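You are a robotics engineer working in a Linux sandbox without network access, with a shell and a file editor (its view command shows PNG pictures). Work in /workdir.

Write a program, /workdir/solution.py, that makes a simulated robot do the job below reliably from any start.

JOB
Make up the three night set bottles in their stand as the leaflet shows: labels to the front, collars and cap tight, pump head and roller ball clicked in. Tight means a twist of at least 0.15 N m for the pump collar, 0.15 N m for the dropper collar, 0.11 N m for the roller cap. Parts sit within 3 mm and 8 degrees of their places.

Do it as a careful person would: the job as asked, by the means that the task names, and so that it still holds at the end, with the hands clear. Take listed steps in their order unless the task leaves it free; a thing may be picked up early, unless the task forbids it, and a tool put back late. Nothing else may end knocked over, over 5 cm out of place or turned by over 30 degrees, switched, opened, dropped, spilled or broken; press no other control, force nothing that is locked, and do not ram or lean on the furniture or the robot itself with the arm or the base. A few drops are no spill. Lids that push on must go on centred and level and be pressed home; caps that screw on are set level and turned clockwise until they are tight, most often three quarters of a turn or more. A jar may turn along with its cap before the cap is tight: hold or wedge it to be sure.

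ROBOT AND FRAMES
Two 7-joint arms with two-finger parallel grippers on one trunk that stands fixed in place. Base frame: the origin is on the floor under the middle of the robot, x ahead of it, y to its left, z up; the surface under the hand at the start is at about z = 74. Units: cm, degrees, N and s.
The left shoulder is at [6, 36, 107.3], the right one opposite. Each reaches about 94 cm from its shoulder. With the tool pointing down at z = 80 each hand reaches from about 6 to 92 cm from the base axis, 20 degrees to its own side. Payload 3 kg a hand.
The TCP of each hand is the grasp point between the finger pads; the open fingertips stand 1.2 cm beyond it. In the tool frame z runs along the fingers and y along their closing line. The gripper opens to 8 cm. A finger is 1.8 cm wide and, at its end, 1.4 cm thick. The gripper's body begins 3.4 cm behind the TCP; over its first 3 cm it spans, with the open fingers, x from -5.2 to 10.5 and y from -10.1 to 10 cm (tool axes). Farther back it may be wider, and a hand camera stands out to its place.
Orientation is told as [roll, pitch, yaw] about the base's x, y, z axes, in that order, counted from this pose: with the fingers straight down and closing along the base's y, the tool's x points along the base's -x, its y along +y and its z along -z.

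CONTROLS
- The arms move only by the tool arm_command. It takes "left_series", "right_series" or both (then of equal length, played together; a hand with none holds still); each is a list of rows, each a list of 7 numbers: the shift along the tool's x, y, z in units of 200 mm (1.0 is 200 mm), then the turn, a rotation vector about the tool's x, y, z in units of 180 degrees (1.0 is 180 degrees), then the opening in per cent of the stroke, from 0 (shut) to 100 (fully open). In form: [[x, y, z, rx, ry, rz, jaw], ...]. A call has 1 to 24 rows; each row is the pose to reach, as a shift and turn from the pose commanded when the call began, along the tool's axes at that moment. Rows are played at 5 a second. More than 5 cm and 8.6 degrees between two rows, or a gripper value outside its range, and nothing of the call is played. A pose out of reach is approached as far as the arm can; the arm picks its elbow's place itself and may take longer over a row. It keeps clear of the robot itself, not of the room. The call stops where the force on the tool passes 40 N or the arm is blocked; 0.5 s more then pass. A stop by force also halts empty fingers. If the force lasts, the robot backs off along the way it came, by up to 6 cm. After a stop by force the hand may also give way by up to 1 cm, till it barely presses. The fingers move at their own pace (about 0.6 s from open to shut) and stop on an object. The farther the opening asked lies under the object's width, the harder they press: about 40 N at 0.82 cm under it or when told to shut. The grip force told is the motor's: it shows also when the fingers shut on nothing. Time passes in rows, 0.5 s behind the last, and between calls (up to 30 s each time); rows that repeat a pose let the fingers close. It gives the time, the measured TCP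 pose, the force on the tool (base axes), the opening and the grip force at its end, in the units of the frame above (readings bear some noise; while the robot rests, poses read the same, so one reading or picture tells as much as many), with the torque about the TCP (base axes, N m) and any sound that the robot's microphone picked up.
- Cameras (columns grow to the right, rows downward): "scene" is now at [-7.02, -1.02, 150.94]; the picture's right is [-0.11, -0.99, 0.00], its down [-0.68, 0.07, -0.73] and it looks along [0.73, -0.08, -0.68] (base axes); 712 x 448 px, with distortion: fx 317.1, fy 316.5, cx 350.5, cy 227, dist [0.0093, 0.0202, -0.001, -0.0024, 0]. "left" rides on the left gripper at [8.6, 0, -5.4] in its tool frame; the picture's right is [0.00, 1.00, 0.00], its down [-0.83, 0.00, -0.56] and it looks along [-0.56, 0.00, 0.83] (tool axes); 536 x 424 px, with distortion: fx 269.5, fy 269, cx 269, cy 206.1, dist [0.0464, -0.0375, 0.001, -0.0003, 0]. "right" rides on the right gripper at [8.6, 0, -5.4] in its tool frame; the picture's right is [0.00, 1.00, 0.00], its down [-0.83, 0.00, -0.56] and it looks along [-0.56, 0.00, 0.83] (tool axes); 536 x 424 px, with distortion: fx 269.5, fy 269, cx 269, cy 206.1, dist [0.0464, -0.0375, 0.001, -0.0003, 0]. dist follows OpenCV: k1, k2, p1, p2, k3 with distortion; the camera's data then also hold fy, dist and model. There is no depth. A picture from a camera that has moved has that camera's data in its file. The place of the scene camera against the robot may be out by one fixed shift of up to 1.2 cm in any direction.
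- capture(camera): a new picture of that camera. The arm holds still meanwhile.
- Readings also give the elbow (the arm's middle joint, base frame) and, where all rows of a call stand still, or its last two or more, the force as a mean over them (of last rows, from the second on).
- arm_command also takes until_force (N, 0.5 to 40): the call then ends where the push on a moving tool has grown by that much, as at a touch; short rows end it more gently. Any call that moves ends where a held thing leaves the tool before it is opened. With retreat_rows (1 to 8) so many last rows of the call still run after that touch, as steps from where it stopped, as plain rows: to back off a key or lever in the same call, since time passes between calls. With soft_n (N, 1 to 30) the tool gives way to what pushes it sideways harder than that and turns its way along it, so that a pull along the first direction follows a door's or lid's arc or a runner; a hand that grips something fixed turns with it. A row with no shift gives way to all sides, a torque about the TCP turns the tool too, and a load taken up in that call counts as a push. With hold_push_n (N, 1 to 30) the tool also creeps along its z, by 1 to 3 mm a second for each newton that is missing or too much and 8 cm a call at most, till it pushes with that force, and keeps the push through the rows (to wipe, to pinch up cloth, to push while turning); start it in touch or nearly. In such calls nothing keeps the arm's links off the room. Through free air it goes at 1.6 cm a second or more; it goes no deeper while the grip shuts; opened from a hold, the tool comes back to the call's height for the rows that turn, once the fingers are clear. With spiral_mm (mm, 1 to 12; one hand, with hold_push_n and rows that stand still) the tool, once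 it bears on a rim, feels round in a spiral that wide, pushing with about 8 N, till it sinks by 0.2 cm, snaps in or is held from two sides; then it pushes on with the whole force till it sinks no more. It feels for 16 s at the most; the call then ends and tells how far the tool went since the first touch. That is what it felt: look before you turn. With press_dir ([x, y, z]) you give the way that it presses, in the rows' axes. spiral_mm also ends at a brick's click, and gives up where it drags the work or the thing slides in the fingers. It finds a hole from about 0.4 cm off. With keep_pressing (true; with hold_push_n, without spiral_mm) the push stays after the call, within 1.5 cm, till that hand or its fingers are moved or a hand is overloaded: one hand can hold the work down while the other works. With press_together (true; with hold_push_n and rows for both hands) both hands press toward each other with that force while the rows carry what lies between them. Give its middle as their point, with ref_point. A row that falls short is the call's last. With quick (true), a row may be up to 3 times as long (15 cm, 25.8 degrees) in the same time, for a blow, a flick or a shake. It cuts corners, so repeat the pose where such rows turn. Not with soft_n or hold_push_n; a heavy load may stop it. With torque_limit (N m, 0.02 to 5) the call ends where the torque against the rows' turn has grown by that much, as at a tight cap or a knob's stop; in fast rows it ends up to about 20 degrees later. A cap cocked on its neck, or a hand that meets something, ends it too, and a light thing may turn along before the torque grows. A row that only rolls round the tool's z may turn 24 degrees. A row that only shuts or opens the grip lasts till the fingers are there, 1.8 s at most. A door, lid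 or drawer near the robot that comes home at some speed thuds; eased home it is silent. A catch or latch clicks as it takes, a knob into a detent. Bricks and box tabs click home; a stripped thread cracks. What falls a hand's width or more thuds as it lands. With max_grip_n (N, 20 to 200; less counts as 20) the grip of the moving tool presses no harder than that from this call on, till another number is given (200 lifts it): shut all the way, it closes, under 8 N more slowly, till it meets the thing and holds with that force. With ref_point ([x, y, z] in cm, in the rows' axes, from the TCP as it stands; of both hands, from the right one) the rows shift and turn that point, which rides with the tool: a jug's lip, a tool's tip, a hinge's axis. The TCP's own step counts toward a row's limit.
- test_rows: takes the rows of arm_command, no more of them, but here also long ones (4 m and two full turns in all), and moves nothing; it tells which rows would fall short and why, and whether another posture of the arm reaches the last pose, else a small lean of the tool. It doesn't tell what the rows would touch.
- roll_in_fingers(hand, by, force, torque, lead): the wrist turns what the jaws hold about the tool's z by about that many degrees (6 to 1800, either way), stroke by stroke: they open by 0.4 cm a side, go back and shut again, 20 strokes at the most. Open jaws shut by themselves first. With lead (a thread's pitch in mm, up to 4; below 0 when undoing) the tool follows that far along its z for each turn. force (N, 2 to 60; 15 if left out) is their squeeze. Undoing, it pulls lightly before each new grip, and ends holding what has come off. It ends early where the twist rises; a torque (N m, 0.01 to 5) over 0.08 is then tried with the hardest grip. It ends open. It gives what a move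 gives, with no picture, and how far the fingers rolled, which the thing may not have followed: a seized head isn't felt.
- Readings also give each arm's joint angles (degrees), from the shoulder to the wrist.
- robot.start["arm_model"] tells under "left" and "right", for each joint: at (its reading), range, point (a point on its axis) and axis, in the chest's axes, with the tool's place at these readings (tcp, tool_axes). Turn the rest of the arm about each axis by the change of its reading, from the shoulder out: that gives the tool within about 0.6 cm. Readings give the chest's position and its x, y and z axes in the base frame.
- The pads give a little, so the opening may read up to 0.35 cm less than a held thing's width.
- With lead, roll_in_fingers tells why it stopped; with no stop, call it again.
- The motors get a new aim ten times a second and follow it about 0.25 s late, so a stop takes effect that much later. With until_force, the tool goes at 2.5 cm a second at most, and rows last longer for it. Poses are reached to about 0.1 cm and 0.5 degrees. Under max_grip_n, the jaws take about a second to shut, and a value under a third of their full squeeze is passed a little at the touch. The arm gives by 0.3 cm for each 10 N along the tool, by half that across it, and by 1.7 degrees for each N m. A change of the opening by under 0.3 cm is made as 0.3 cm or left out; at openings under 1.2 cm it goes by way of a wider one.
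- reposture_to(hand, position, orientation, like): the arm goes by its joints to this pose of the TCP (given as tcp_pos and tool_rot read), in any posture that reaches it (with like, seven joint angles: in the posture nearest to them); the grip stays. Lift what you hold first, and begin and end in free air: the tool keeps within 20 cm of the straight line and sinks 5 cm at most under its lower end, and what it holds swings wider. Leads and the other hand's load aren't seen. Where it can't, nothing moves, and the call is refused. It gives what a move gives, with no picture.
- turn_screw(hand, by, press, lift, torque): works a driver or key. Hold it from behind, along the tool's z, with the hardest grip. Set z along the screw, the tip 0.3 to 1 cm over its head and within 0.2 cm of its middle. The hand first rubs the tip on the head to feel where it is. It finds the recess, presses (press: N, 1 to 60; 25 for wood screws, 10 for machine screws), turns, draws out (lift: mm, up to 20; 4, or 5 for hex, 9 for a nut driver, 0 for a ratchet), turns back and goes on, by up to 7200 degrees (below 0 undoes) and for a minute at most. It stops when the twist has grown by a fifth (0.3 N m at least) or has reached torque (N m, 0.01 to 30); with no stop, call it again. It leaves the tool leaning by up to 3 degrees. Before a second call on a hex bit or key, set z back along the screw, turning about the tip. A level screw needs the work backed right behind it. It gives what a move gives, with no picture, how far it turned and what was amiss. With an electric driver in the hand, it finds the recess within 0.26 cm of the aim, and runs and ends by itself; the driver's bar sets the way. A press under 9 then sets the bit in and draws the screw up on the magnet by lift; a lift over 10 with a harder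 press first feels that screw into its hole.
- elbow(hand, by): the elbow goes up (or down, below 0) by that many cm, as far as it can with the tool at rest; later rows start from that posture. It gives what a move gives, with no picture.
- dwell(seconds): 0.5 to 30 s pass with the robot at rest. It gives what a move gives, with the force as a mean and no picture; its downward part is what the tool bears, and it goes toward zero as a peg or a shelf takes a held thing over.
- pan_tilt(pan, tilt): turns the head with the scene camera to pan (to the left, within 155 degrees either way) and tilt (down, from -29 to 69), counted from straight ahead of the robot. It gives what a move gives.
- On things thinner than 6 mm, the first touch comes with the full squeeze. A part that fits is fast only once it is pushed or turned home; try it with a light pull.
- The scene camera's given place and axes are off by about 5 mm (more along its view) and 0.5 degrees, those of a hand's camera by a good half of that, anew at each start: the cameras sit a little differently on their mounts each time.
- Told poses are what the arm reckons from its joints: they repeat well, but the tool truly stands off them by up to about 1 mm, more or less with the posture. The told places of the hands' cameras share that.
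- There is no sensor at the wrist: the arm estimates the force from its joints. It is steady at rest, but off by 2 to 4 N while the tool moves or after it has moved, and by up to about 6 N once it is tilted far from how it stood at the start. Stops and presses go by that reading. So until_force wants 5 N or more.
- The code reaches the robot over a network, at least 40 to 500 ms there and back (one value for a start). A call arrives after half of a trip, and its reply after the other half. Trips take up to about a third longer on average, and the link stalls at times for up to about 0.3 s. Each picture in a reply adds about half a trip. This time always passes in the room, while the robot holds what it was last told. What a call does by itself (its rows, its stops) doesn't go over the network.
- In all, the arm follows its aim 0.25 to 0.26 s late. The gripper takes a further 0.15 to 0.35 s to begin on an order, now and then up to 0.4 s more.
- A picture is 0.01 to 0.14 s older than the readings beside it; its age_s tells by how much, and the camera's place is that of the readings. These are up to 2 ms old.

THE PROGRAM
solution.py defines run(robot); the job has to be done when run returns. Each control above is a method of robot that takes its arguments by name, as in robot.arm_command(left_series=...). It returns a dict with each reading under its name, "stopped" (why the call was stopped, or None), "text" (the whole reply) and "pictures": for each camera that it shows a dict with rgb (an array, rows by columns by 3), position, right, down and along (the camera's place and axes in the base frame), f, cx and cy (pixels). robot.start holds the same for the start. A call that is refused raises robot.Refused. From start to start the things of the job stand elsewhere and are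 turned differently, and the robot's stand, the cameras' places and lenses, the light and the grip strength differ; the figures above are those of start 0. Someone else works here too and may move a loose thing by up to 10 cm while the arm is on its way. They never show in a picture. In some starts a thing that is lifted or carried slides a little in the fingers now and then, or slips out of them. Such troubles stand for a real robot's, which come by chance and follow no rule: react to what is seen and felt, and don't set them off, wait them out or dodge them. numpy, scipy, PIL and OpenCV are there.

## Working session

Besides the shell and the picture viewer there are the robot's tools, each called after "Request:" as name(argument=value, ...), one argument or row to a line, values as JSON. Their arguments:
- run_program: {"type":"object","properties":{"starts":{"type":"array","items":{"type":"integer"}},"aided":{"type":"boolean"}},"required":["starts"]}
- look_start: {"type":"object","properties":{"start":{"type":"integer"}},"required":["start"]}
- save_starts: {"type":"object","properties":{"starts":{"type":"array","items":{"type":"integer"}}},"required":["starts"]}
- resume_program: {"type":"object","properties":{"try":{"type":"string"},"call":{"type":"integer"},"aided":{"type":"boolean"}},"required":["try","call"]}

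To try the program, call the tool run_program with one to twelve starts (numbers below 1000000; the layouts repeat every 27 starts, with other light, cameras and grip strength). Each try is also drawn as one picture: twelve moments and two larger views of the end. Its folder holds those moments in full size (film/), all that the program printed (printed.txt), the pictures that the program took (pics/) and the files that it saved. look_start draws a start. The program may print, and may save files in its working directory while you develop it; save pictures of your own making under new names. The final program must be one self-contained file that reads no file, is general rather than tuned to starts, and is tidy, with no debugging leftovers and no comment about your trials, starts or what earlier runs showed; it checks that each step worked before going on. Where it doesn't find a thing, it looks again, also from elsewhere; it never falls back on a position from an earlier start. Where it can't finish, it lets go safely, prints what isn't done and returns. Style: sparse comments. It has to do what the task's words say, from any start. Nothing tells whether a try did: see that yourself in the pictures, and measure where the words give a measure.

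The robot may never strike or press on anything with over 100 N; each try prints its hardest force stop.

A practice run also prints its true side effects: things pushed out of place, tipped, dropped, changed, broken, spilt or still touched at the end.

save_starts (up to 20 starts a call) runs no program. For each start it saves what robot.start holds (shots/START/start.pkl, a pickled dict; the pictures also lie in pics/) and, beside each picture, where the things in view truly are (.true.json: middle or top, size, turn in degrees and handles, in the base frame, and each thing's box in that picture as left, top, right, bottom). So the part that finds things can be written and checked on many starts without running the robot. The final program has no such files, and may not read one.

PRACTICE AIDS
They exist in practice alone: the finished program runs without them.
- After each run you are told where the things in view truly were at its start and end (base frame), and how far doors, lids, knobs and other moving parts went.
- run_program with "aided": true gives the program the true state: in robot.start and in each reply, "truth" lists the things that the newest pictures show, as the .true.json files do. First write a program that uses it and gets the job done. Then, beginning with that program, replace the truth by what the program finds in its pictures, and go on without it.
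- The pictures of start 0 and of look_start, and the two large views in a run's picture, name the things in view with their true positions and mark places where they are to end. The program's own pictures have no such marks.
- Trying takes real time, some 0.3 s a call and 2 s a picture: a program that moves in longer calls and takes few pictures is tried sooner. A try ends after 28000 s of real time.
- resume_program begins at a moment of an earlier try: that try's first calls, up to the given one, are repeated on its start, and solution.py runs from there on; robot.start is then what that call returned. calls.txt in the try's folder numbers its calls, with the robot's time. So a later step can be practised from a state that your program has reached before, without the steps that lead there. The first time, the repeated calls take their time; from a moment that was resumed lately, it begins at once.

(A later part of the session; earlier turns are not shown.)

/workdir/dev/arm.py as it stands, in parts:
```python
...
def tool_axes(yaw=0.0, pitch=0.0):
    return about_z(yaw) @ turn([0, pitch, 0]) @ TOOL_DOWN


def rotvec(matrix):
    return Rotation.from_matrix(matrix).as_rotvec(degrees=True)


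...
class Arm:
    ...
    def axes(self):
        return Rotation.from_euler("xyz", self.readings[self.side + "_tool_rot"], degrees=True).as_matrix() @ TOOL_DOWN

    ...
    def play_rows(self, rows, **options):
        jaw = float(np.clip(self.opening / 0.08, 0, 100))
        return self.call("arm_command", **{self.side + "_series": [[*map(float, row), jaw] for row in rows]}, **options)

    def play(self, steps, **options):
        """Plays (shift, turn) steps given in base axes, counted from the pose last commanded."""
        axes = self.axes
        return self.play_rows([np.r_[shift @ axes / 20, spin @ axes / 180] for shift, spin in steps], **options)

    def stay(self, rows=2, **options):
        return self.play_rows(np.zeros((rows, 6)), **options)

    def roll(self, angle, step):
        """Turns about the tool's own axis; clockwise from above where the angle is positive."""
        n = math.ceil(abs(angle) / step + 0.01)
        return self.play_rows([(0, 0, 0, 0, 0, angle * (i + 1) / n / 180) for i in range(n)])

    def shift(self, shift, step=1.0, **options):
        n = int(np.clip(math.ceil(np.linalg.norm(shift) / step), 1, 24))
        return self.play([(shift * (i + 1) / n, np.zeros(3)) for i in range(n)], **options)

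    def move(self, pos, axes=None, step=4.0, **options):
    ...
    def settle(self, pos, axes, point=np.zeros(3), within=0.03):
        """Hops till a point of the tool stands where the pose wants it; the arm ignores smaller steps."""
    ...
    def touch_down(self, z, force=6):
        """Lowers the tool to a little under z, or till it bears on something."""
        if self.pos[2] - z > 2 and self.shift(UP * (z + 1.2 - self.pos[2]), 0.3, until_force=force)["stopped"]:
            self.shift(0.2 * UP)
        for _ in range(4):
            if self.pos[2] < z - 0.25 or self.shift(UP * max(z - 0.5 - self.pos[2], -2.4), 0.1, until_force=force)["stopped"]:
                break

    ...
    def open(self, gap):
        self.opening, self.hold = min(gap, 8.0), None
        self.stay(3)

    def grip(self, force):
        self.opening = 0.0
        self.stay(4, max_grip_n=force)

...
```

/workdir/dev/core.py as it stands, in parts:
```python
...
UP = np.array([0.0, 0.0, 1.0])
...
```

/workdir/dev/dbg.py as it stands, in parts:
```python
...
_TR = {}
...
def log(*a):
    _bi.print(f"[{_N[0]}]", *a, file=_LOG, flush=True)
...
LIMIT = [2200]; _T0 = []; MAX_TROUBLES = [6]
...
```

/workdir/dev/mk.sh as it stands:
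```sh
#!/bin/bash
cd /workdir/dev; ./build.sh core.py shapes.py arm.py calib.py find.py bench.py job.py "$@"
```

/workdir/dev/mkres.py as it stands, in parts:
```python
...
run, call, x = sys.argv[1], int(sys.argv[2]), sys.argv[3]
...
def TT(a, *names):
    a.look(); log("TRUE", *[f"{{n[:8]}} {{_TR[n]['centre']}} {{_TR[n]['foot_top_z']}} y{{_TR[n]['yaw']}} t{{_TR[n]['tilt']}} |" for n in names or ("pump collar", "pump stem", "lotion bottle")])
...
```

```bash
cd /workdir; grep -av "^\[[0-9]*\]   " runs/064_start3/log.txt | cut -c1-260 | head -90
```

```text
[5] TRUE pump col [73.5, 10.8, 85.4] [84.3, 86.6] y-100.0 t7 | pump ste [73.3, 10.8, 83.1] [77.8, 88.4] y-74.0 t4 | lotion b [73.3, 10.7, 79.8] [74.8, 84.8] y-5.0 t0 |
[17] BASE 2.2 -1.9
[20] TOUCH L [-1.2, 0.5, -0.4] [73.24, 10.78, 89.56] R [1.1, 1.8, 0.0] [72.96, 10.85, 87.21]
[21] TRUE pump col [73.4, 10.7, 85.4] [84.4, 86.3] y-98.0 t2 | pump ste [73.3, 10.8, 83.1] [77.9, 88.4] y-73.0 t2 | lotion b [73.3, 10.7, 79.8] [74.8, 84.8] y-5.0 t0 |
[35] LOAD L [-9.5, 1.3, 31.9] [73.37, 10.74, 89.44] R [5.9, 3.6, 32.9] [73.0, 10.74, 87.09]
[36] TRUE pump col [73.4, 10.6, 85.3] [84.3, 86.2] y-98.0 t2 | pump ste [73.4, 10.7, 83.0] [77.8, 88.3] y-74.0 t2 | lotion b [73.3, 10.6, 79.8] [74.7, 84.8] y-5.0 t0 |
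[50] FREE L [-0.2, -0.2, 3.5] [73.48, 10.8, 89.53] R [-0.4, -1.6, 0.8] [72.9, 10.74, 87.16]
[51] TRUE pump col [73.3, 10.6, 85.4] [84.4, 86.3] y-98.0 t2 | pump ste [73.3, 10.7, 83.1] [77.8, 88.3] y-72.0 t2 | lotion b [73.3, 10.6, 79.8] [74.8, 84.8] y-5.0 t0 |
[60] SHOVE stopped in row 3 (left hand): the force on the tool passed its limit at 47 N (the readings are from after the stop); the commanded pose is now the measured one
[62] FREE2 L [-0.2, -1.2, 6.0] [73.59, 10.82, 89.5] R [-2.9, -1.1, 3.3] [73.16, 10.73, 87.17]
[63] TRUE pump col [73.4, 10.6, 85.4] [84.4, 86.3] y-102.0 t2 | pump ste [73.4, 10.7, 83.1] [77.8, 88.3] y-76.0 t2 | lotion b [73.3, 10.6, 79.8] [74.8, 84.8] y-5.0 t0 |
[67] CLEAR L [0.0, -1.9, 0.2] [73.26, 10.69, 91.39] R [1.6, -0.7, -1.1] [65.45, 11.5, 87.77]
[68] TRUE pump col [73.4, 10.6, 85.4] [84.5, 86.3] y-103.0 t1 | pump ste [73.3, 10.7, 83.1] [77.9, 88.4] y-77.0 t1 | lotion b [73.3, 10.6, 79.8] [74.8, 84.8] y-5.0 t0 |
[78] BASE 2.5 -1.8
[81] TOUCH L [-1.3, -1.9, 1.7] [73.38, 10.81, 89.55] R [-0.6, -0.7, -0.6] [72.95, 10.87, 87.18]
[82] TRUE pump col [73.3, 10.7, 85.4] [84.4, 86.3] y-109.0 t2 | pump ste [73.3, 10.7, 83.1] [77.9, 88.3] y-82.0 t2 | lotion b [73.3, 10.6, 79.8] [74.8, 84.8] y-5.0 t0 |
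[95] LOAD L [-3.0, 2.9, 34.8] [73.39, 10.74, 89.38] R [3.1, 3.2, 33.4] [72.99, 10.73, 87.07]
[96] TRUE pump col [73.3, 10.6, 85.3] [84.3, 86.2] y-110.0 t2 | pump ste [73.3, 10.7, 83.0] [77.7, 88.3] y-82.0 t2 | lotion b [73.3, 10.6, 79.8] [74.7, 84.8] y-5.0 t0 |
[107] FREE L [1.8, 1.5, 7.2] [73.26, 10.81, 89.47] R [-0.2, -2.2, -0.1] [72.92, 10.74, 87.16]
[108] TRUE pump col [73.3, 10.7, 85.3] [84.4, 86.3] y-109.0 t2 | pump ste [73.3, 10.7, 83.1] [77.8, 88.3] y-81.0 t1 | lotion b [73.3, 10.6, 79.8] [74.8, 84.8] y-5.0 t0 |
[120] SHOVE stopped in row 3 (left hand): the force on the tool passed its limit at 44 N (the readings are from after the stop); the commanded pose is now the measured one
[122] FREE2 L [-2.4, 1.7, 2.2] [73.47, 10.72, 89.29] R [-0.2, -2.2, 1.1] [73.29, 10.61, 87.15]
[123] TRUE pump col [73.4, 10.6, 85.3] [84.4, 86.3] y-112.0 t2 | pump ste [73.3, 10.7, 83.1] [77.8, 88.3] y-81.0 t2 | lotion b [73.3, 10.6, 79.8] [74.8, 84.8] y-5.0 t0 |
[127] CLEAR L [-1.3, -0.7, 1.9] [73.38, 10.79, 91.48] R [-0.2, 0.6, -2.4] [65.49, 11.44, 87.82]
[128] TRUE pump col [73.3, 10.7, 85.4] [84.4, 86.4] y-114.0 t2 | pump ste [73.3, 10.8, 83.1] [77.9, 88.4] y-81.0 t2 | lotion b [73.3, 10.7, 79.8] [74.8, 84.8] y-5.0 t0 |
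[140] BASE -0.3 -2.3
[143] TOUCH L [-0.7, -1.2, 3.2] [73.34, 10.75, 89.56] R [1.5, -1.2, -2.4] [72.92, 10.76, 87.21]
[144] TRUE pump col [73.4, 10.7, 85.4] [84.4, 86.4] y-120.0 t2 | pump ste [73.3, 10.8, 83.1] [77.9, 88.4] y-86.0 t2 | lotion b [73.3, 10.7, 79.8] [74.8, 84.8] y-5.0 t0 |
[156] LOAD L [-8.8, -3.4, 34.2] [73.32, 10.78, 89.36] R [0.9, 2.1, 33.8] [73.06, 10.82, 87.02]
[157] TRUE pump col [73.5, 10.7, 85.2] [84.3, 86.2] y-119.0 t2 | pump ste [73.5, 10.8, 83.0] [77.7, 88.2] y-85.0 t2 | lotion b [73.4, 10.7, 79.8] [74.7, 84.8] y-5.0 t1 |
[167] FREE L [-0.4, 0.3, 2.2] [73.38, 10.84, 89.51] R [0.4, 1.8, 2.4] [72.9, 10.84, 87.18]
[168] TRUE pump col [73.3, 10.7, 85.4] [84.4, 86.3] y-118.0 t2 | pump ste [73.3, 10.8, 83.1] [77.8, 88.3] y-83.0 t2 | lotion b [73.3, 10.6, 79.8] [74.8, 84.8] y-5.0 t0 |
[180] SHOVE stopped in row 3 (left hand): the force on the tool passed its limit at 45 N (the readings are from after the stop); the commanded pose is now the measured one
[182] FREE2 L [-3.3, -2.3, 3.9] [73.52, 10.76, 89.23] R [1.1, 1.2, 3.6] [73.17, 10.74, 87.16]
[183] TRUE pump col [73.5, 10.6, 85.3] [84.4, 86.3] y-119.0 t2 | pump ste [73.4, 10.7, 83.1] [77.8, 88.3] y-82.0 t2 | lotion b [73.4, 10.6, 79.8] [74.8, 84.8] y-5.0 t0 |
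[187] CLEAR L [-0.7, -0.4, 1.6] [73.24, 10.7, 91.58] R [0.9, -0.3, -3.6] [65.38, 11.42, 87.83]
[188] TRUE pump col [73.4, 10.7, 85.4] [84.4, 86.3] y-119.0 t2 | pump ste [73.3, 10.8, 83.1] [77.9, 88.4] y-79.0 t2 | lotion b [73.3, 10.7, 79.8] [74.8, 84.8] y-5.0 t0 |
[200] BASE 3.6 -3.9
[203] TOUCH L [-1.4, 1.1, 8.0] [73.44, 10.76, 89.5] R [0.3, 2.1, -1.4] [72.95, 10.74, 87.2]
[204] TRUE pump col [73.3, 10.7, 85.4] [84.4, 86.4] y-126.0 t2 | pump ste [73.3, 10.8, 83.1] [77.8, 88.3] y-85.0 t2 | lotion b [73.3, 10.7, 79.8] [74.8, 84.8] y-5.0 t0 |
[215] LOAD L [4.8, 1.8, 33.6] [73.39, 10.74, 89.4] R [-3.7, -3.2, 32.4] [72.97, 10.76, 87.06]
[216] TRUE pump col [73.4, 10.7, 85.3] [84.3, 86.2] y-126.0 t1 | pump ste [73.4, 10.8, 83.0] [77.8, 88.2] y-84.0 t1 | lotion b [73.4, 10.7, 79.8] [74.8, 84.8] y-6.0 t0 |
[221] FREE L [-0.1, -0.2, 4.4] [73.35, 10.84, 89.53] R [0.1, -1.8, -0.7] [72.86, 10.77, 87.27]
[222] TRUE pump col [73.4, 10.7, 85.4] [84.4, 86.4] y-126.0 t4 | pump ste [73.3, 10.8, 83.1] [77.8, 88.3] y-83.0 t2 | lotion b [73.3, 10.7, 79.8] [74.8, 84.8] y-6.0 t0 |
[236] SHOVE stopped in row 3 (left hand): the force on the tool passed its limit at 51 N (the readings are from after the stop); the commanded pose is now the measured one
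[238] FREE2 L [-2.1, 1.0, 7.3] [73.47, 10.76, 89.5] R [-1.9, 0.3, 4.0] [73.14, 10.65, 87.16]
[239] TRUE pump col [73.5, 10.6, 85.3] [84.3, 86.3] y-124.0 t3 | pump ste [73.4, 10.7, 83.1] [77.8, 88.3] y-81.0 t3 | lotion b [73.4, 10.6, 79.8] [74.8, 84.8] y-5.0 t0 |
[243] CLEAR L [-2.2, -1.0, -0.3] [73.34, 10.77, 91.26] R [0.4, -1.9, -4.2] [65.49, 11.4, 87.69]
[244] TRUE pump col [73.4, 10.6, 85.4] [84.4, 86.3] y-124.0 t1 | pump ste [73.3, 10.7, 83.1] [77.9, 88.3] y-81.0 t1 | lotion b [73.3, 10.6, 79.8] [74.8, 84.8] y-5.0 t0 |
[256] BASE 3.8 -2.5
[259] TOUCH L [0.2, -0.9, 2.0] [73.41, 10.82, 89.56] R [1.3, 0.2, -0.6] [72.93, 10.8, 87.19]
[260] TRUE pump col [73.4, 10.6, 85.4] [84.4, 86.3] y-131.0 t2 | pump ste [73.3, 10.7, 83.1] [77.9, 88.3] y-87.0 t2 | lotion b [73.4, 10.6, 79.8] [74.8, 84.8] y-5.0 t0 |
[275] LOAD L [-6.6, 3.7, 34.1] [73.38, 10.74, 89.4] R [7.9, 0.9, 32.5] [73.0, 10.75, 87.06]
[276] TRUE pump col [73.4, 10.6, 85.3] [84.3, 86.2] y-131.0 t2 | pump ste [73.4, 10.7, 83.0] [77.7, 88.3] y-87.0 t2 | lotion b [73.3, 10.6, 79.8] [74.7, 84.8] y-5.0 t0 |
[287] FREE L [0.8, -0.8, 7.0] [73.36, 10.72, 89.52] R [-0.7, -1.3, -1.0] [72.9, 10.74, 87.26]
[288] TRUE pump col [73.3, 10.6, 85.4] [84.4, 86.3] y-130.0 t2 | pump ste [73.3, 10.7, 83.1] [77.8, 88.3] y-84.0 t2 | lotion b [73.3, 10.6, 79.8] [74.8, 84.8] y-5.0 t0 |
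[299] SHOVE stopped in row 3 (left hand): the force on the tool passed its limit at 49 N (the readings are from after the stop); the commanded pose is now the measured one
[301] FREE2 L [-1.9, -0.1, -1.9] [73.54, 10.73, 89.22] R [2.0, 0.0, 2.0] [73.23, 10.82, 87.2]
[302] TRUE pump col [73.5, 10.7, 85.4] [84.4, 86.4] y-131.0 t2 | pump ste [73.4, 10.7, 83.1] [77.9, 88.4] y-84.0 t2 | lotion b [73.4, 10.6, 79.8] [74.8, 84.8] y-6.0 t1 |
[306] CLEAR L [-1.2, -2.4, 0.6] [73.24, 10.76, 91.46] R [-0.9, -0.2, -3.4] [65.47, 11.37, 87.72]
[307] TRUE pump col [73.4, 10.6, 85.4] [84.4, 86.4] y-131.0 t2 | pump ste [73.3, 10.7, 83.1] [77.9, 88.4] y-72.0 t2 | lotion b [73.4, 10.7, 79.8] [74.8, 84.8] y-5.0 t0 |
[318] BASE 1.3 -1.1
[321] TOUCH L [-1.3, -0.3, 1.4] [73.38, 10.73, 89.55] R [0.7, -0.4, -0.2] [72.94, 10.81, 87.2]
[322] TRUE pump col [73.4, 10.7, 85.4] [84.4, 86.3] y-138.0 t1 | pump ste [73.4, 10.8, 83.1] [77.9, 88.3] y-78.0 t1 | lotion b [73.4, 10.7, 79.8] [74.8, 84.8] y-5.0 t0 |
[335] LOAD L [-10.5, -0.6, 34.1] [73.39, 10.72, 89.43] R [3.9, 2.6, 34.5] [73.03, 10.79, 87.09]
[336] TRUE pump col [73.4, 10.6, 85.3] [84.3, 86.3] y-137.0 t2 | pump ste [73.4, 10.7, 83.0] [77.8, 88.3] y-77.0 t2 | lotion b [73.4, 10.6, 79.8] [74.7, 84.8] y-5.0 t0 |
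[347] FREE L [-2.0, 0.9, 6.2] [73.49, 10.76, 89.52] R [-0.2, 0.1, 3.2] [72.91, 10.78, 87.17]
[348] TRUE pump col [73.4, 10.6, 85.4] [84.4, 86.3] y-137.0 t2 | pump ste [73.3, 10.7, 83.1] [77.8, 88.3] y-76.0 t2 | lotion b [73.3, 10.6, 79.8] [74.8, 84.8] y-5.0 t0 |
[357] SHOVE stopped in row 3 (left hand): the force on the tool passed its limit at 44 N (the readings are from after the stop); the commanded pose is now the measured one
[359] FREE2 L [-1.0, 0.0, 5.5] [73.49, 10.81, 89.37] R [1.4, 0.2, 0.3] [73.14, 10.78, 87.19]
[360] TRUE pump col [73.4, 10.6, 85.4] [84.4, 86.3] y-140.0 t1 | pump ste [73.4, 10.7, 83.1] [77.9, 88.3] y-78.0 t1 | lotion b [73.4, 10.6, 79.8] [74.8, 84.8] y-5.0 t0 |
[364] CLEAR L [-1.3, -0.9, -1.0] [73.34, 10.77, 91.4] R [0.4, -0.8, -3.2] [65.43, 11.35, 87.72]
[365] TRUE pump col [73.4, 10.6, 85.4] [84.4, 86.3] y-141.0 t2 | pump ste [73.3, 10.7, 83.1] [77.9, 88.4] y-78.0 t2 | lotion b [73.3, 10.6, 79.8] [74.8, 84.8] y-5.0 t0 |
[365] END 
  stand [72.7, 4.3, 75.4] y-95.0 t0 
  lotion bottle [73.3, 10.6, 79.8] y-5.0 t0 
  serum bottle [72.8, 4.2, 78.8] y-96.0 t0 
  eye gel bottle [72.2, -1.7, 78.4] y-94.0 t0 
  pump stem [73.3, 10.7, 83.1] y-78.0 t2 
  pipette [79.5, -31.5, 79.2] y-84.0 t0 
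  pump collar [73.4, 10.6, 85.4] y-141.0 t2 
  pump head [69.2, 27.8, 75.3] y-20.0 t0 
  dropper collar [70.6, -18.9, 75.3] y-84.0 t0 
  roller ball [72.6, -32.3, 75.7] y-84.0 t0 
  roller cap [75.2, -24.5, 76.0] y-84.0 t0 
  left tray [73.0, 31.5, 78.2] y-90.0 t0 
  night set leaflet [105.0, 15.0, 87.3] y-88.0 t0 
  right tray [75.0, -22.5, 77.3] y-84.0 t0
```

View /workdir/runs/064_start3/film.png

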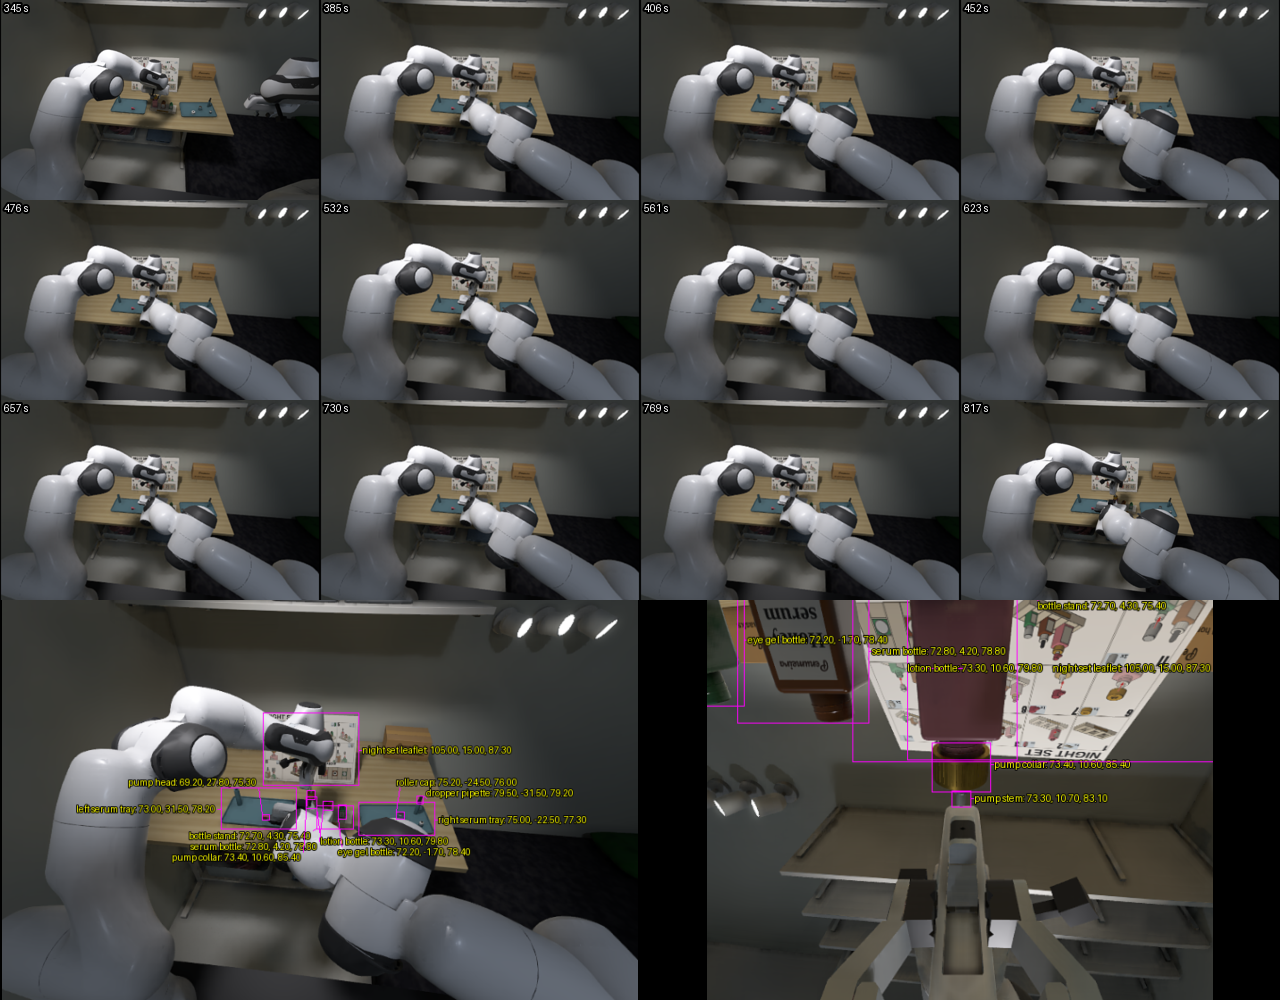

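```bash
cd /workdir; cat dev/x3.py; echo ------; cat dev/obs2.py; echo -----; cat dev/obs3.py; ls runs | tail -12
```

```text
def hold_at(a, pos, axes, force, base, tol=.1):
    for _ in range(8):
        miss = np.r_[(pos - a.pos)[:2], (a.force[2] - base - force) / 18]
        spin = rotvec(axes @ a.axes.T)
        if np.linalg.norm(miss[:2]) < .08 and abs(miss[2]) < tol and np.linalg.norm(spin) < .7: break
        miss[2] = np.clip(miss[2], -.7, .8)
        if a.play([(miss * k / 3, spin * k / 3) for k in (1, 2, 3)])["stopped"]: break

def experiment(job):
    LIMIT[0] = 900
    a, b = job.arms
    C = np.array([73.33, 10.75, 85.4])
    a.opening = 1.8; a.move(C + UP * 12, tool_axes(0))
    H = tool_axes(0, -70)
    b.opening = 8
    cam = C + (-20.5, 0, -.6); tcp = cam - H @ b.eye_in_tool
    b.call("reposture_to", hand="right", position=list(tcp + (-6, -3, 6)), orientation=[0, -70, 0])
    b.play([((tcp - b.pos) * k / 12, rotvec(H @ b.axes.T) * k / 12) for k in range(1, 13)], until_force=10)
    yaw = 30; A = tool_axes(yaw)
    P = np.r_[C[:2], 87.62]
    a.move(C + UP * 6, A, 2); a.move(P + UP * .5, A, 1); a.settle(P + UP * .4, A, within=.05)
    a.opening = 1.4; a.stay(3); fa = 0
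    a.shift(-UP * .9, .1, until_force=6); a.grip(200); TT(b)
    def caught(tag):
        hold_at(a, P, tool_axes(a.yaw), 3, 0); a.open(1.8); a.shift(.5 * UP); a.call("dwell", seconds=2); log("FREE", tag); TT(b)
        if _TR["pump collar"]["centre"][2] < 85.31: log("CAUGHT?", tag); return True
        a.opening = 1.4; a.shift(-UP * 1.2, .1, until_force=6); a.grip(200)
    hold_at(a, P, A, 25, 0); hold_at(a, P, A, 35, 0)
    for k in range(20):
        a.play_rows([(0, 0, 0, 0, 0, 2.5 / 180)] * 7)
        if a.force[2] < 33.5: hold_at(a, P, tool_axes(a.yaw), 35, 0)
        log("SLOW", round(a.yaw, 1), a.force); TT(b)
    if caught("slow"): return
    for k in range(10):
        hold_at(a, P, tool_axes(a.yaw), 25, 0, .2)
        a.play_rows([(0, 0, 0, 0, 0, 2.8 / 180)] * 3)
        r = a.shift(np.array([-.17, .05, -1]) * 3.0, 1.5); log("PUSH", round(a.yaw, 1), r["stopped"]); TT(b)
    if caught("push"): return
------
import sys, glob, pickle, re
exec("".join(open(f"/workdir/dev/{f}.py").read() for f in ("core", "shapes", "arm", "calib", "find")))
def caps(run):
    logl = open(f"/workdir/runs/{run}/log.txt").read().split("\n")
    for f in sorted(glob.glob(f"/workdir/runs/{run}/v*.pkl")):
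        n = int(f[-8:-4]); p, r, side, mount, eye = pickle.load(open(f, "rb"))
        if side != "right": continue
        p["rgb"] = cv2.imdecode(p["rgb"], -1)
        axes = Rotation.from_euler("xyz", r["right_tool_rot"], degrees=True).as_matrix() @ TOOL_DOWN
        v = View(dict(p, position=np.array(r["right_tcp_pos"]) + axes @ eye), mount)
        T = {x["name"]: x for x in (r["truth"] if isinstance(r["truth"], list) else r["truth"]["things"])}
        note = " ".join(l.split("] ", 1)[1][:60] for l in logl if l.startswith(f"[{n-1}] ") and not l.startswith(f"[{n-1}]   ") and "TRUE" not in l)
        yield n, v, T, note
-----
exec(open('/workdir/dev/obs2.py').read())
S=Shape(); S.rod(1.6,0,1.75,rims=(False,False),step=.08); S.ring(1.6,0,n=96)
for n,v,T,note in caps(sys.argv[1]):
    ct=T['pump collar']
    c=Body(S,np.array([ct['centre'][0],ct['centre'][1],84.5]),np.eye(3))
    snap(c,[v],(0,.4,.4),.04); s2=fit(c,[v],(.01,.2,.2),3,0,pivot=(0,0,.9),reaches=(2,1.5,1.5,1))
    print(n,note[:45],f"z {c.world((0,0,.9))[2]-.09:.3f} tilt {(c.axes[:2,2]*57.3).round(1)} {s2:.2f}",ct['centre'][2],ct['foot_top_z'],f"y{ct['yaw']} stem",T['pump stem']['centre'][2],T['pump stem']['yaw'],T['pump stem']['tilt'])
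053_start3
054_start3
055_start3
056_start3
057_start3
058_start3
059_start3
060_start3
061_start3
062_start3
063_start3
064_start3
```

```bash
cd /workdir; cat dev/x2.py; echo ------; cat dev/x4.py; grep -av "^\[[0-9]*\]   " runs/061_start3/log.txt | cut -c1-200 | head -50
```

```text
def hold_at(a, pos, axes, force, base):
    for _ in range(6):
        miss = np.r_[(pos - a.pos)[:2], (a.force[2] - base - force) / 18]
        spin = rotvec(axes @ a.axes.T)
        if np.linalg.norm(miss[:2]) < .08 and abs(miss[2]) < .13 and np.linalg.norm(spin) < .7: break
        miss[2] = np.clip(miss[2], -.8, .8)
        if a.play([(miss * k / 3, spin * k / 3) for k in (1, 2, 3)])["stopped"]: break

def experiment(job):
    LIMIT[0] = 900
    a, b = job.arms
    C = np.array([73.40, 10.75, 85.4]); W = np.array([73.40, 10.86, 83.0])
    a.opening = 1.8; a.move(C + UP * 12, tool_axes(0))
    H = tool_axes(0, -70)
    b.opening = 8
    cam = C + (-20.5, 0, -.6); tcp = cam - H @ b.eye_in_tool
    log("tcp", tcp)
    b.call("reposture_to", hand="right", position=list(tcp + (-6, -3, 6)), orientation=[0, -70, 0])
    b.play([((tcp - b.pos) * k / 12, rotvec(H @ b.axes.T) * k / 12) for k in range(1, 13)], until_force=10)
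    TT(b)
    hi = a.middle_yaw(C) + 135
    A = tool_axes(hi)
    P = np.r_[C[:2], 87.62]
    a.move(C + UP * 6, A, 2); a.move(P + UP * .5, A, 1); a.settle(P + UP * .4, A, within=.05)
    a.opening = 1.4; a.stay(3); fa = a.force[2]
    a.shift(-UP * .9, .1, until_force=6); a.grip(200); TT(b)
    for f in (8, 16, 24, 33, 8, 33):
        hold_at(a, W + 4.5 * UP, A, f, fa); log("FORCE", f, a.force); TT(b)
    for k in range(10):
        yaw = hi - 30 * k
        if k: a.roll(30, 8)
        for d in (None, 0, 45, 90, 135, 180, 225, 270, 315, None):
            T = np.eye(3) if d is None else turn(4.5 * np.cross(UP, about_z(d)[:, 0]))
            if d in (45, 135): continue
            hold_at(a, W + T @ (4.5 * UP), T @ tool_axes(yaw), 32, fa)
            log("SCAN", d, round(yaw), a.force); TT(b)
    hold_at(a, W + 4.5 * UP, tool_axes(a.yaw), 2, fa); a.open(2); a.shift(UP * 3); TT(b); a.call("dwell", seconds=3); TT(b)
------
def hold_at(a, pos, axes, force, base, tol=.1):
    for _ in range(8):
        miss = np.r_[(pos - a.pos)[:2], (a.force[2] - base - force) / 20]
        spin = rotvec(axes @ a.axes.T)
        if np.linalg.norm(miss[:2]) < .08 and abs(miss[2]) < tol and np.linalg.norm(spin) < .9: break
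        miss[2] = np.clip(miss[2], -.7, .8)
        if a.play([(miss * k / 3, spin * k / 3) for k in (1, 2, 3)])["stopped"]: break

def experiment(job):
    LIMIT[0] = 500
    a, b = job.arms
    C = np.array([73.33, 10.75, 85.4])
    a.opening = 1.8; a.move(C + UP * 12, tool_axes(0))
    yaw = -160; A = tool_axes(yaw); P = np.r_[C[:2], 87.62]
    a.move(C + UP * 8, A)
    a.move(C + UP * 6, A, 2); a.move(P + UP * .5, A, 1); a.settle(P + UP * .4, A, within=.05)
    a.opening = 1.4; a.stay(3); fa = a.force[2]
    a.shift(-UP * .9, .1, until_force=6); a.grip(200)
    hold_at(a, P, A, 15, fa); TT(a)
    H = tool_axes(180, 98); log(H)
    b.opening = 5.5
    G = C + (-.5, 0, -.45)
    b.call("reposture_to", hand="right", position=list(C + (-20, -3, 8)), orientation=[0, 85, 180])
    b.play([((G + (-7, 0, .5) - b.pos) * k / 12, rotvec(H @ b.axes.T) * k / 12) for k in range(1, 13)], until_force=10); TT(b)
    b.play([((G - b.pos) * k / 20, rotvec(H @ b.axes.T) * k / 20) for k in range(1, 21)], until_force=6); TT(b)
    if np.linalg.norm(b.pos - G) > .4: log("BLOCKED"); b.shift(np.array([-8., 0, 0])); return
    b.settle(G, H, within=.06); fb = b.force[2]; b.grip(200); TT(b)
    def both(tag): r = a.stay(2); log(tag, round(a.yaw, 1), "L", r["left_ft_force"], "R", r["right_ft_force"], r["right_tcp_pos"], "base", fa, fb); TT(b)
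    for f in (25, 34):
        hold_at(b, G, H, f, 0); hold_at(a, P, tool_axes(a.yaw), f, 0); both("LOAD")
    for k in range(12):
        r = a.play_rows([(0, 0, 0, 0, 0, 3.5 / 180)] * 3)
        if b.force[2] < 32: hold_at(b, G, H, 34, 0)
        if a.force[2] < 32: hold_at(a, P, tool_axes(a.yaw), 34, 0)
        both("SLOW")
    hold_at(b, G, H, 0, fb); b.open(5.5); hold_at(a, P, tool_axes(a.yaw), 2, fa); a.open(1.8); a.shift(UP * 1.5); b.shift(np.array([-6., 0, 0])); a.call("dwell", seconds=2); log("FREE"); TT(b)
[11] TRUE pump col [73.5, 10.8, 85.4] [84.4, 86.5] y-101.0 t5 | pump ste [73.3, 10.8, 83.1] [77.8, 88.4] y-73.0 t3 | lotion b [73.3, 10.7, 79.8] [74.8, 84.8] y-5.0 t0 |
[18] SLOW 27.6 [-6.9 -1.7 36.1]
[19] TRUE pump col [73.4, 10.8, 85.3] [84.4, 86.3] y-115.0 t1 | pump ste [73.4, 10.8, 83.1] [77.8, 88.3] y-75.0 t2 | lotion b [73.4, 10.7, 79.8] [74.8, 84.8] y-5.0 t1 |
[20] SLOW 25.3 [-7.9 -0.1 34.9]
[21] TRUE pump col [73.5, 10.8, 85.3] [84.4, 86.3] y-118.0 t1 | pump ste [73.4, 10.8, 83.1] [77.8, 88.3] y-77.0 t2 | lotion b [73.4, 10.7, 79.8] [74.8, 84.8] y-5.0 t1 |
[22] SLOW 22.6 [-7.1 -0.3 35.1]
[23] TRUE pump col [73.5, 10.8, 85.3] [84.3, 86.2] y-120.0 t2 | pump ste [73.4, 10.8, 83.0] [77.8, 88.3] y-80.0 t2 | lotion b [73.4, 10.7, 79.8] [74.8, 84.8] y-5.0 t0 |
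[25] SLOW 20.2 [-6.7 -0.6 34.1]
[26] TRUE pump col [73.4, 10.8, 85.3] [84.3, 86.2] y-123.0 t1 | pump ste [73.4, 10.8, 83.0] [77.8, 88.3] y-82.0 t2 | lotion b [73.4, 10.7, 79.8] [74.8, 84.8] y-5.0 t0 |
[27] SLOW 17.7 [-7.  -1.  36.2]
[28] TRUE pump col [73.4, 10.8, 85.3] [84.3, 86.3] y-125.0 t2 | pump ste [73.4, 10.8, 83.0] [77.8, 88.3] y-84.0 t2 | lotion b [73.4, 10.7, 79.8] [74.8, 84.8] y-5.0 t0 |
[29] SLOW 15.0 [-7.7  0.5 36. ]
[30] TRUE pump col [73.4, 10.8, 85.3] [84.3, 86.3] y-128.0 t2 | pump ste [73.4, 10.8, 83.0] [77.8, 88.3] y-87.0 t2 | lotion b [73.4, 10.7, 79.8] [74.8, 84.8] y-5.0 t0 |
[31] SLOW 12.5 [-9.4 -0.9 36.4]
[32] TRUE pump col [73.5, 10.7, 85.3] [84.3, 86.3] y-130.0 t2 | pump ste [73.5, 10.8, 83.0] [77.8, 88.3] y-89.0 t2 | lotion b [73.4, 10.7, 79.8] [74.8, 84.8] y-5.0 t1 |
[33] SLOW 10.2 [-6.4 -1.5 37.6]
[34] TRUE pump col [73.5, 10.7, 85.3] [84.4, 86.3] y-133.0 t1 | pump ste [73.4, 10.8, 83.0] [77.8, 88.3] y-92.0 t2 | lotion b [73.4, 10.7, 79.8] [74.8, 84.8] y-5.0 t1 |
[35] SLOW 7.6 [-6.5  0.9 36.7]
[36] TRUE pump col [73.5, 10.8, 85.3] [84.3, 86.3] y-135.0 t1 | pump ste [73.5, 10.8, 83.0] [77.8, 88.3] y-94.0 t2 | lotion b [73.4, 10.7, 79.8] [74.8, 84.8] y-5.0 t1 |
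[43] SLOW 5.2 [-9.6  0.1 33.4]
[44] TRUE pump col [73.5, 10.7, 85.3] [84.4, 86.3] y-138.0 t1 | pump ste [73.5, 10.8, 83.1] [77.8, 88.3] y-97.0 t2 | lotion b [73.4, 10.7, 79.8] [74.8, 84.8] y-5.0 t1 |
[45] SLOW 2.7 [-7.6  0.4 34.4]
[46] TRUE pump col [73.5, 10.7, 85.3] [84.4, 86.3] y-140.0 t1 | pump ste [73.5, 10.8, 83.1] [77.8, 88.3] y-99.0 t2 | lotion b [73.4, 10.7, 79.8] [74.8, 84.8] y-5.0 t1 |
[47] SLOW 0.4 [-10.   -0.5  38. ]
[48] TRUE pump col [73.5, 10.7, 85.3] [84.4, 86.3] y-143.0 t1 | pump ste [73.5, 10.8, 83.1] [77.8, 88.3] y-101.0 t2 | lotion b [73.4, 10.7, 79.8] [74.8, 84.8] y-5.0 t1 |
[49] SLOW -2.3 [-8.6 -1.5 36. ]
[50] TRUE pump col [73.5, 10.7, 85.3] [84.3, 86.2] y-145.0 t1 | pump ste [73.5, 10.8, 83.0] [77.8, 88.3] y-104.0 t2 | lotion b [73.4, 10.7, 79.8] [74.8, 84.8] y-5.0 t1 |
[51] SLOW -4.7 [-6.2 -0.6 36.4]
[52] TRUE pump col [73.5, 10.7, 85.3] [84.3, 86.2] y-148.0 t1 | pump ste [73.5, 10.8, 83.0] [77.8, 88.3] y-106.0 t2 | lotion b [73.4, 10.7, 79.8] [74.8, 84.8] y-5.0 t1 |
[53] SLOW -7.1 [-7.4  0.7 38.3]
[54] TRUE pump col [73.5, 10.7, 85.3] [84.3, 86.2] y-150.0 t1 | pump ste [73.5, 10.7, 83.0] [77.8, 88.3] y-108.0 t2 | lotion b [73.4, 10.7, 79.8] [74.8, 84.8] y-5.0 t1 |
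[55] SLOW -9.6 [-9.3 -0.4 37.5]
[56] TRUE pump col [73.5, 10.7, 85.3] [84.4, 86.3] y-153.0 t1 | pump ste [73.5, 10.8, 83.0] [77.8, 88.3] y-111.0 t2 | lotion b [73.4, 10.7, 79.8] [74.8, 84.8] y-5.0 t1 |
[57] SLOW -12.6 [-7.2  0.3 35.9]
[58] TRUE pump col [73.5, 10.7, 85.3] [84.4, 86.3] y-156.0 t1 | pump ste [73.5, 10.8, 83.0] [77.8, 88.3] y-114.0 t2 | lotion b [73.4, 10.7, 79.8] [74.8, 84.8] y-5.0 t1 |
[59] SLOW -14.8 [-8.   0.4 36.2]
[60] TRUE pump col [73.5, 10.7, 85.3] [84.4, 86.2] y-158.0 t1 | pump ste [73.5, 10.8, 83.0] [77.8, 88.3] y-116.0 t2 | lotion b [73.4, 10.7, 79.8] [74.8, 84.8] y-5.0 t1 |
[61] SLOW -17.3 [-5.3  1.9 36.7]
[62] TRUE pump col [73.5, 10.7, 85.3] [84.4, 86.3] y-160.0 t1 | pump ste [73.5, 10.8, 83.0] [77.8, 88.3] y-119.0 t2 | lotion b [73.4, 10.7, 79.8] [74.8, 84.8] y-5.0 t1 |
[63] SLOW -19.9 [-8.1 -0.5 37. ]
[64] TRUE pump col [73.5, 10.7, 85.3] [84.4, 86.3] y-163.0 t1 | pump ste [73.5, 10.7, 83.1] [77.8, 88.3] y-121.0 t2 | lotion b [73.4, 10.6, 79.8] [74.8, 84.8] y-5.0 t1 |
[72] FREE slow
[73] TRUE pump col [73.4, 10.6, 85.4] [84.4, 86.3] y-164.0 t2 | pump ste [73.4, 10.7, 83.1] [77.9, 88.4] y-122.0 t2 | lotion b [73.4, 10.6, 79.8] [74.8, 84.8] y-5.0 t0 |
[81] PUSH -22.4 stopped in row 3 (left hand): the force on the tool passed its limit at 57 N (the readings are from after the stop); the commanded pose is now the measured one
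[82] TRUE pump col [73.5, 10.7, 85.4] [84.5, 86.3] y-166.0 t0 | pump ste [73.5, 10.7, 83.1] [77.9, 88.3] y-124.0 t0 | lotion b [73.4, 10.6, 79.8] [74.8, 84.8] y-5.0 t1 |
[86] PUSH -25.1 stopped in row 3 (left hand): the force on the tool passed its limit at 53 N (the readings are from after the stop); the commanded pose is now the measured one
[87] TRUE pump col [73.6, 10.6, 85.4] [84.5, 86.3] y-169.0 t0 | pump ste [73.5, 10.7, 83.1] [77.9, 88.3] y-126.0 t1 | lotion b [73.5, 10.6, 79.8] [74.8, 84.9] y-5.0 t1 |
[92] PUSH -28.0 stopped in row 3 (left hand): the force on the tool passed its limit at 53 N (the readings are from after the stop); the commanded pose is now the measured one
[93] TRUE pump col [73.5, 10.6, 85.4] [84.5, 86.3] y-172.0 t0 | pump ste [73.5, 10.7, 83.1] [77.9, 88.3] y-129.0 t0 | lotion b [73.4, 10.6, 79.8] [74.8, 84.8] y-5.0 t1 |
[99] PUSH -30.8 stopped in row 3 (left hand): the force on the tool passed its limit at 50 N (the readings are from after the stop); the commanded pose is now the measured one
```

```bash
cd /workdir/dev; cat > x6.py <<'EOF'
def hold_at(a, pos, axes, force, base=0, tol=.1):
    for _ in range(8):
        miss = np.r_[(pos - a.pos)[:2], (a.force[2] - base - force) / 18]
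        spin = rotvec(axes @ a.axes.T)
        if np.linalg.norm(miss[:2]) < .08 and abs(miss[2]) < tol and np.linalg.norm(spin) < .7: break
        miss[2] = np.clip(miss[2], -.7, .8)
        if a.play([(miss * k / 3, spin * k / 3) for k in (1, 2, 3)])["stopped"]: break

def experiment(job):
    LIMIT[0] = 900
    a, b = job.arms
    C = np.array([73.33, 10.75, 85.4])
    a.opening = 1.8; a.move(C + UP * 12, tool_axes(0))
    H = tool_axes(0, -70)
    b.opening = 8
    cam = C + (-20.5, 0, -.6); tcp = cam - H @ b.eye_in_tool
    b.call("reposture_to", hand="right", position=list(tcp + (-6, -3, 6)), orientation=[0, -70, 0])
    b.play([((tcp - b.pos) * k / 12, rotvec(H @ b.axes.T) * k / 12) for k in range(1, 13)], until_force=10)
    A = tool_axes(30)
    P = np.r_[C[:2], 87.62]
    a.move(C + UP * 6, A, 2); a.move(P + UP * .5, A, 1); a.settle(P + UP * .4, A, within=.05)
    a.opening = 1.4; a.stay(3)
    a.shift(-UP * .9, .1, until_force=6); a.grip(200); TT(b)
    a.play_rows([(0, 0, 0, 0, 0, (_TR["pump stem"]["yaw"] + 83.7) / 180)] * 3); log("TURNED"); TT(b)
    A = tool_axes(a.yaw)
    hold_at(a, P, A, 25); hold_at(a, P, A, 36); log("T0", a.force); TT(b)
    for s in (1, 2, 4, 8, 15, 30, 30, 30):
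        a.call("dwell", seconds=s); log("HOLD", s, a.force, a.pos[2]); TT(b)
    hold_at(a, P, A, 3); log("U0", a.force); TT(b)
    for s in (1, 2, 4, 8):
        a.call("dwell", seconds=s); log("UNLOAD", s, a.force, a.pos[2]); TT(b)
    a.open(4.8); A = tool_axes(30)
    def take(p, gap, rise):
        a.opening = gap; a.move(p + UP * 5, A); a.move(p + UP * .3, A, 1); a.settle(p, A, within=.05); a.grip(30); a.move(p + UP * rise, A, 1.5)
    S = np.array([69.0, 30.0, 75.85]); S = np.array([69.0, 37.0, 75.85])
    take(np.r_[C[:2], 85.95], 4.8, 8); a.move(S + UP * 18, A); a.move(S + UP, A); a.touch_down(S[2]); S = a.pos; a.open(4.8); a.shift(UP * 18, 3)
    a.move(C + UP * 9, A)
    take(np.r_[C[:2], 87.5], 2.4, 10); a.move(np.array([76.5, 41, 97.]), A); a.move(np.array([76.5, 41, 92.]), A, 1); a.open(3); a.shift(UP * 5, 3)
    a.opening = 4.8; a.move(S + UP * 20, A)
    take(S, 4.8, 18); P = np.array([73.3, 10.67, 85.9]); a.move(P + UP * 6, A)
    for k, off in enumerate(((0, 0), (0, 0), (.08, 0), (-.08, 0), (0, .08), (0, -.08))):
        Q = P + (*off, 0)
        a.move(Q + UP * 1.2, A, 1); a.settle(Q + UP * .9, A); log("ABOVE", a.pos); TT(b)
        r = a.shift(-UP * 1.5, .063, until_force=6); log("DOWN", r["stopped"], a.pos, a.force); TT(b)
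        a.call("dwell", seconds=2); log("REST"); TT(b)
        a.roll(-60, 8); a.shift(UP * 1.3, .3); a.roll(60, 8)
EOF
python3 mkres.py 052_start3 213 x6.py
```

```text
['lotion bottle', 'serum bottle', 'eye gel bottle', 'pump stem'] pump collar
```

Request:
resume_program(
  try="052_start3",
  call=213,
  aided=true,
)

```text
start 3: the program ran to its end; ended at 661 s after 139 calls; force stops 0; side effects: lotion collar is still touched; picture: runs/065_start3/film.png
truly, at the start (base frame, cm): bottle stand middle [72.9, 4.2, 75.4], turned -94.0 degrees; lotion bottle middle [76.0, 34.5, 79.4], turned -76.0 degrees; serum bottle middle [77.2, -14.7, 78.4], turned -104.0 degrees; eye gel bottle middle [76.0, 24.0, 78.0], turned -102.0 degrees; pump stem middle [76.5, 41.0, 79.8], turned -90.0 degrees; dropper pipette middle [79.5, -31.5, 79.2], turned -84.0 degrees; pump collar middle [69.0, 37.0, 75.3], turned -90.0 degrees; pump head middle [69.2, 27.8, 75.3], turned -20.0 degrees; dropper collar middle [70.6, -18.9, 75.3], turned -84.0 degrees; roller ball middle [72.6, -32.3, 75.7], turned -84.0 degrees; roller cap middle [75.2, -24.5, 76.0], turned -84.0 degrees; left serum tray middle [73.0, 31.5, 78.2], turned -90.0 degrees; right serum tray middle [75.0, -22.5, 77.3], turned -84.0 degrees
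truly, at the end (base frame, cm): bottle stand middle [76.0, 4.6, 75.4], turned -62.0 degrees; lotion bottle middle [73.1, 10.2, 79.8], turned 28.0 degrees; serum bottle middle [76.0, 4.6, 78.8], turned -63.0 degrees; eye gel bottle middle [78.8, -0.7, 78.4], turned -63.0 degrees; pump stem middle [76.5, 41.0, 79.8], turned -77.0 degrees; dropper pipette middle [79.5, -31.5, 79.2], turned -84.0 degrees; pump collar middle [73.1, 10.5, 87.0], turned -140.0 degrees; pump head middle [69.2, 27.8, 75.3], turned -20.0 degrees; dropper collar middle [70.6, -18.9, 75.3], turned -84.0 degrees; roller cap middle [75.2, -24.5, 76.0], turned -84.0 degrees; left serum tray middle [73.0, 31.5, 78.2], turned -90.0 degrees; night set leaflet middle [105.0, 15.0, 87.3], turned -88.0 degrees; right serum tray middle [75.0, -22.5, 77.3], turned -84.0 degrees
```

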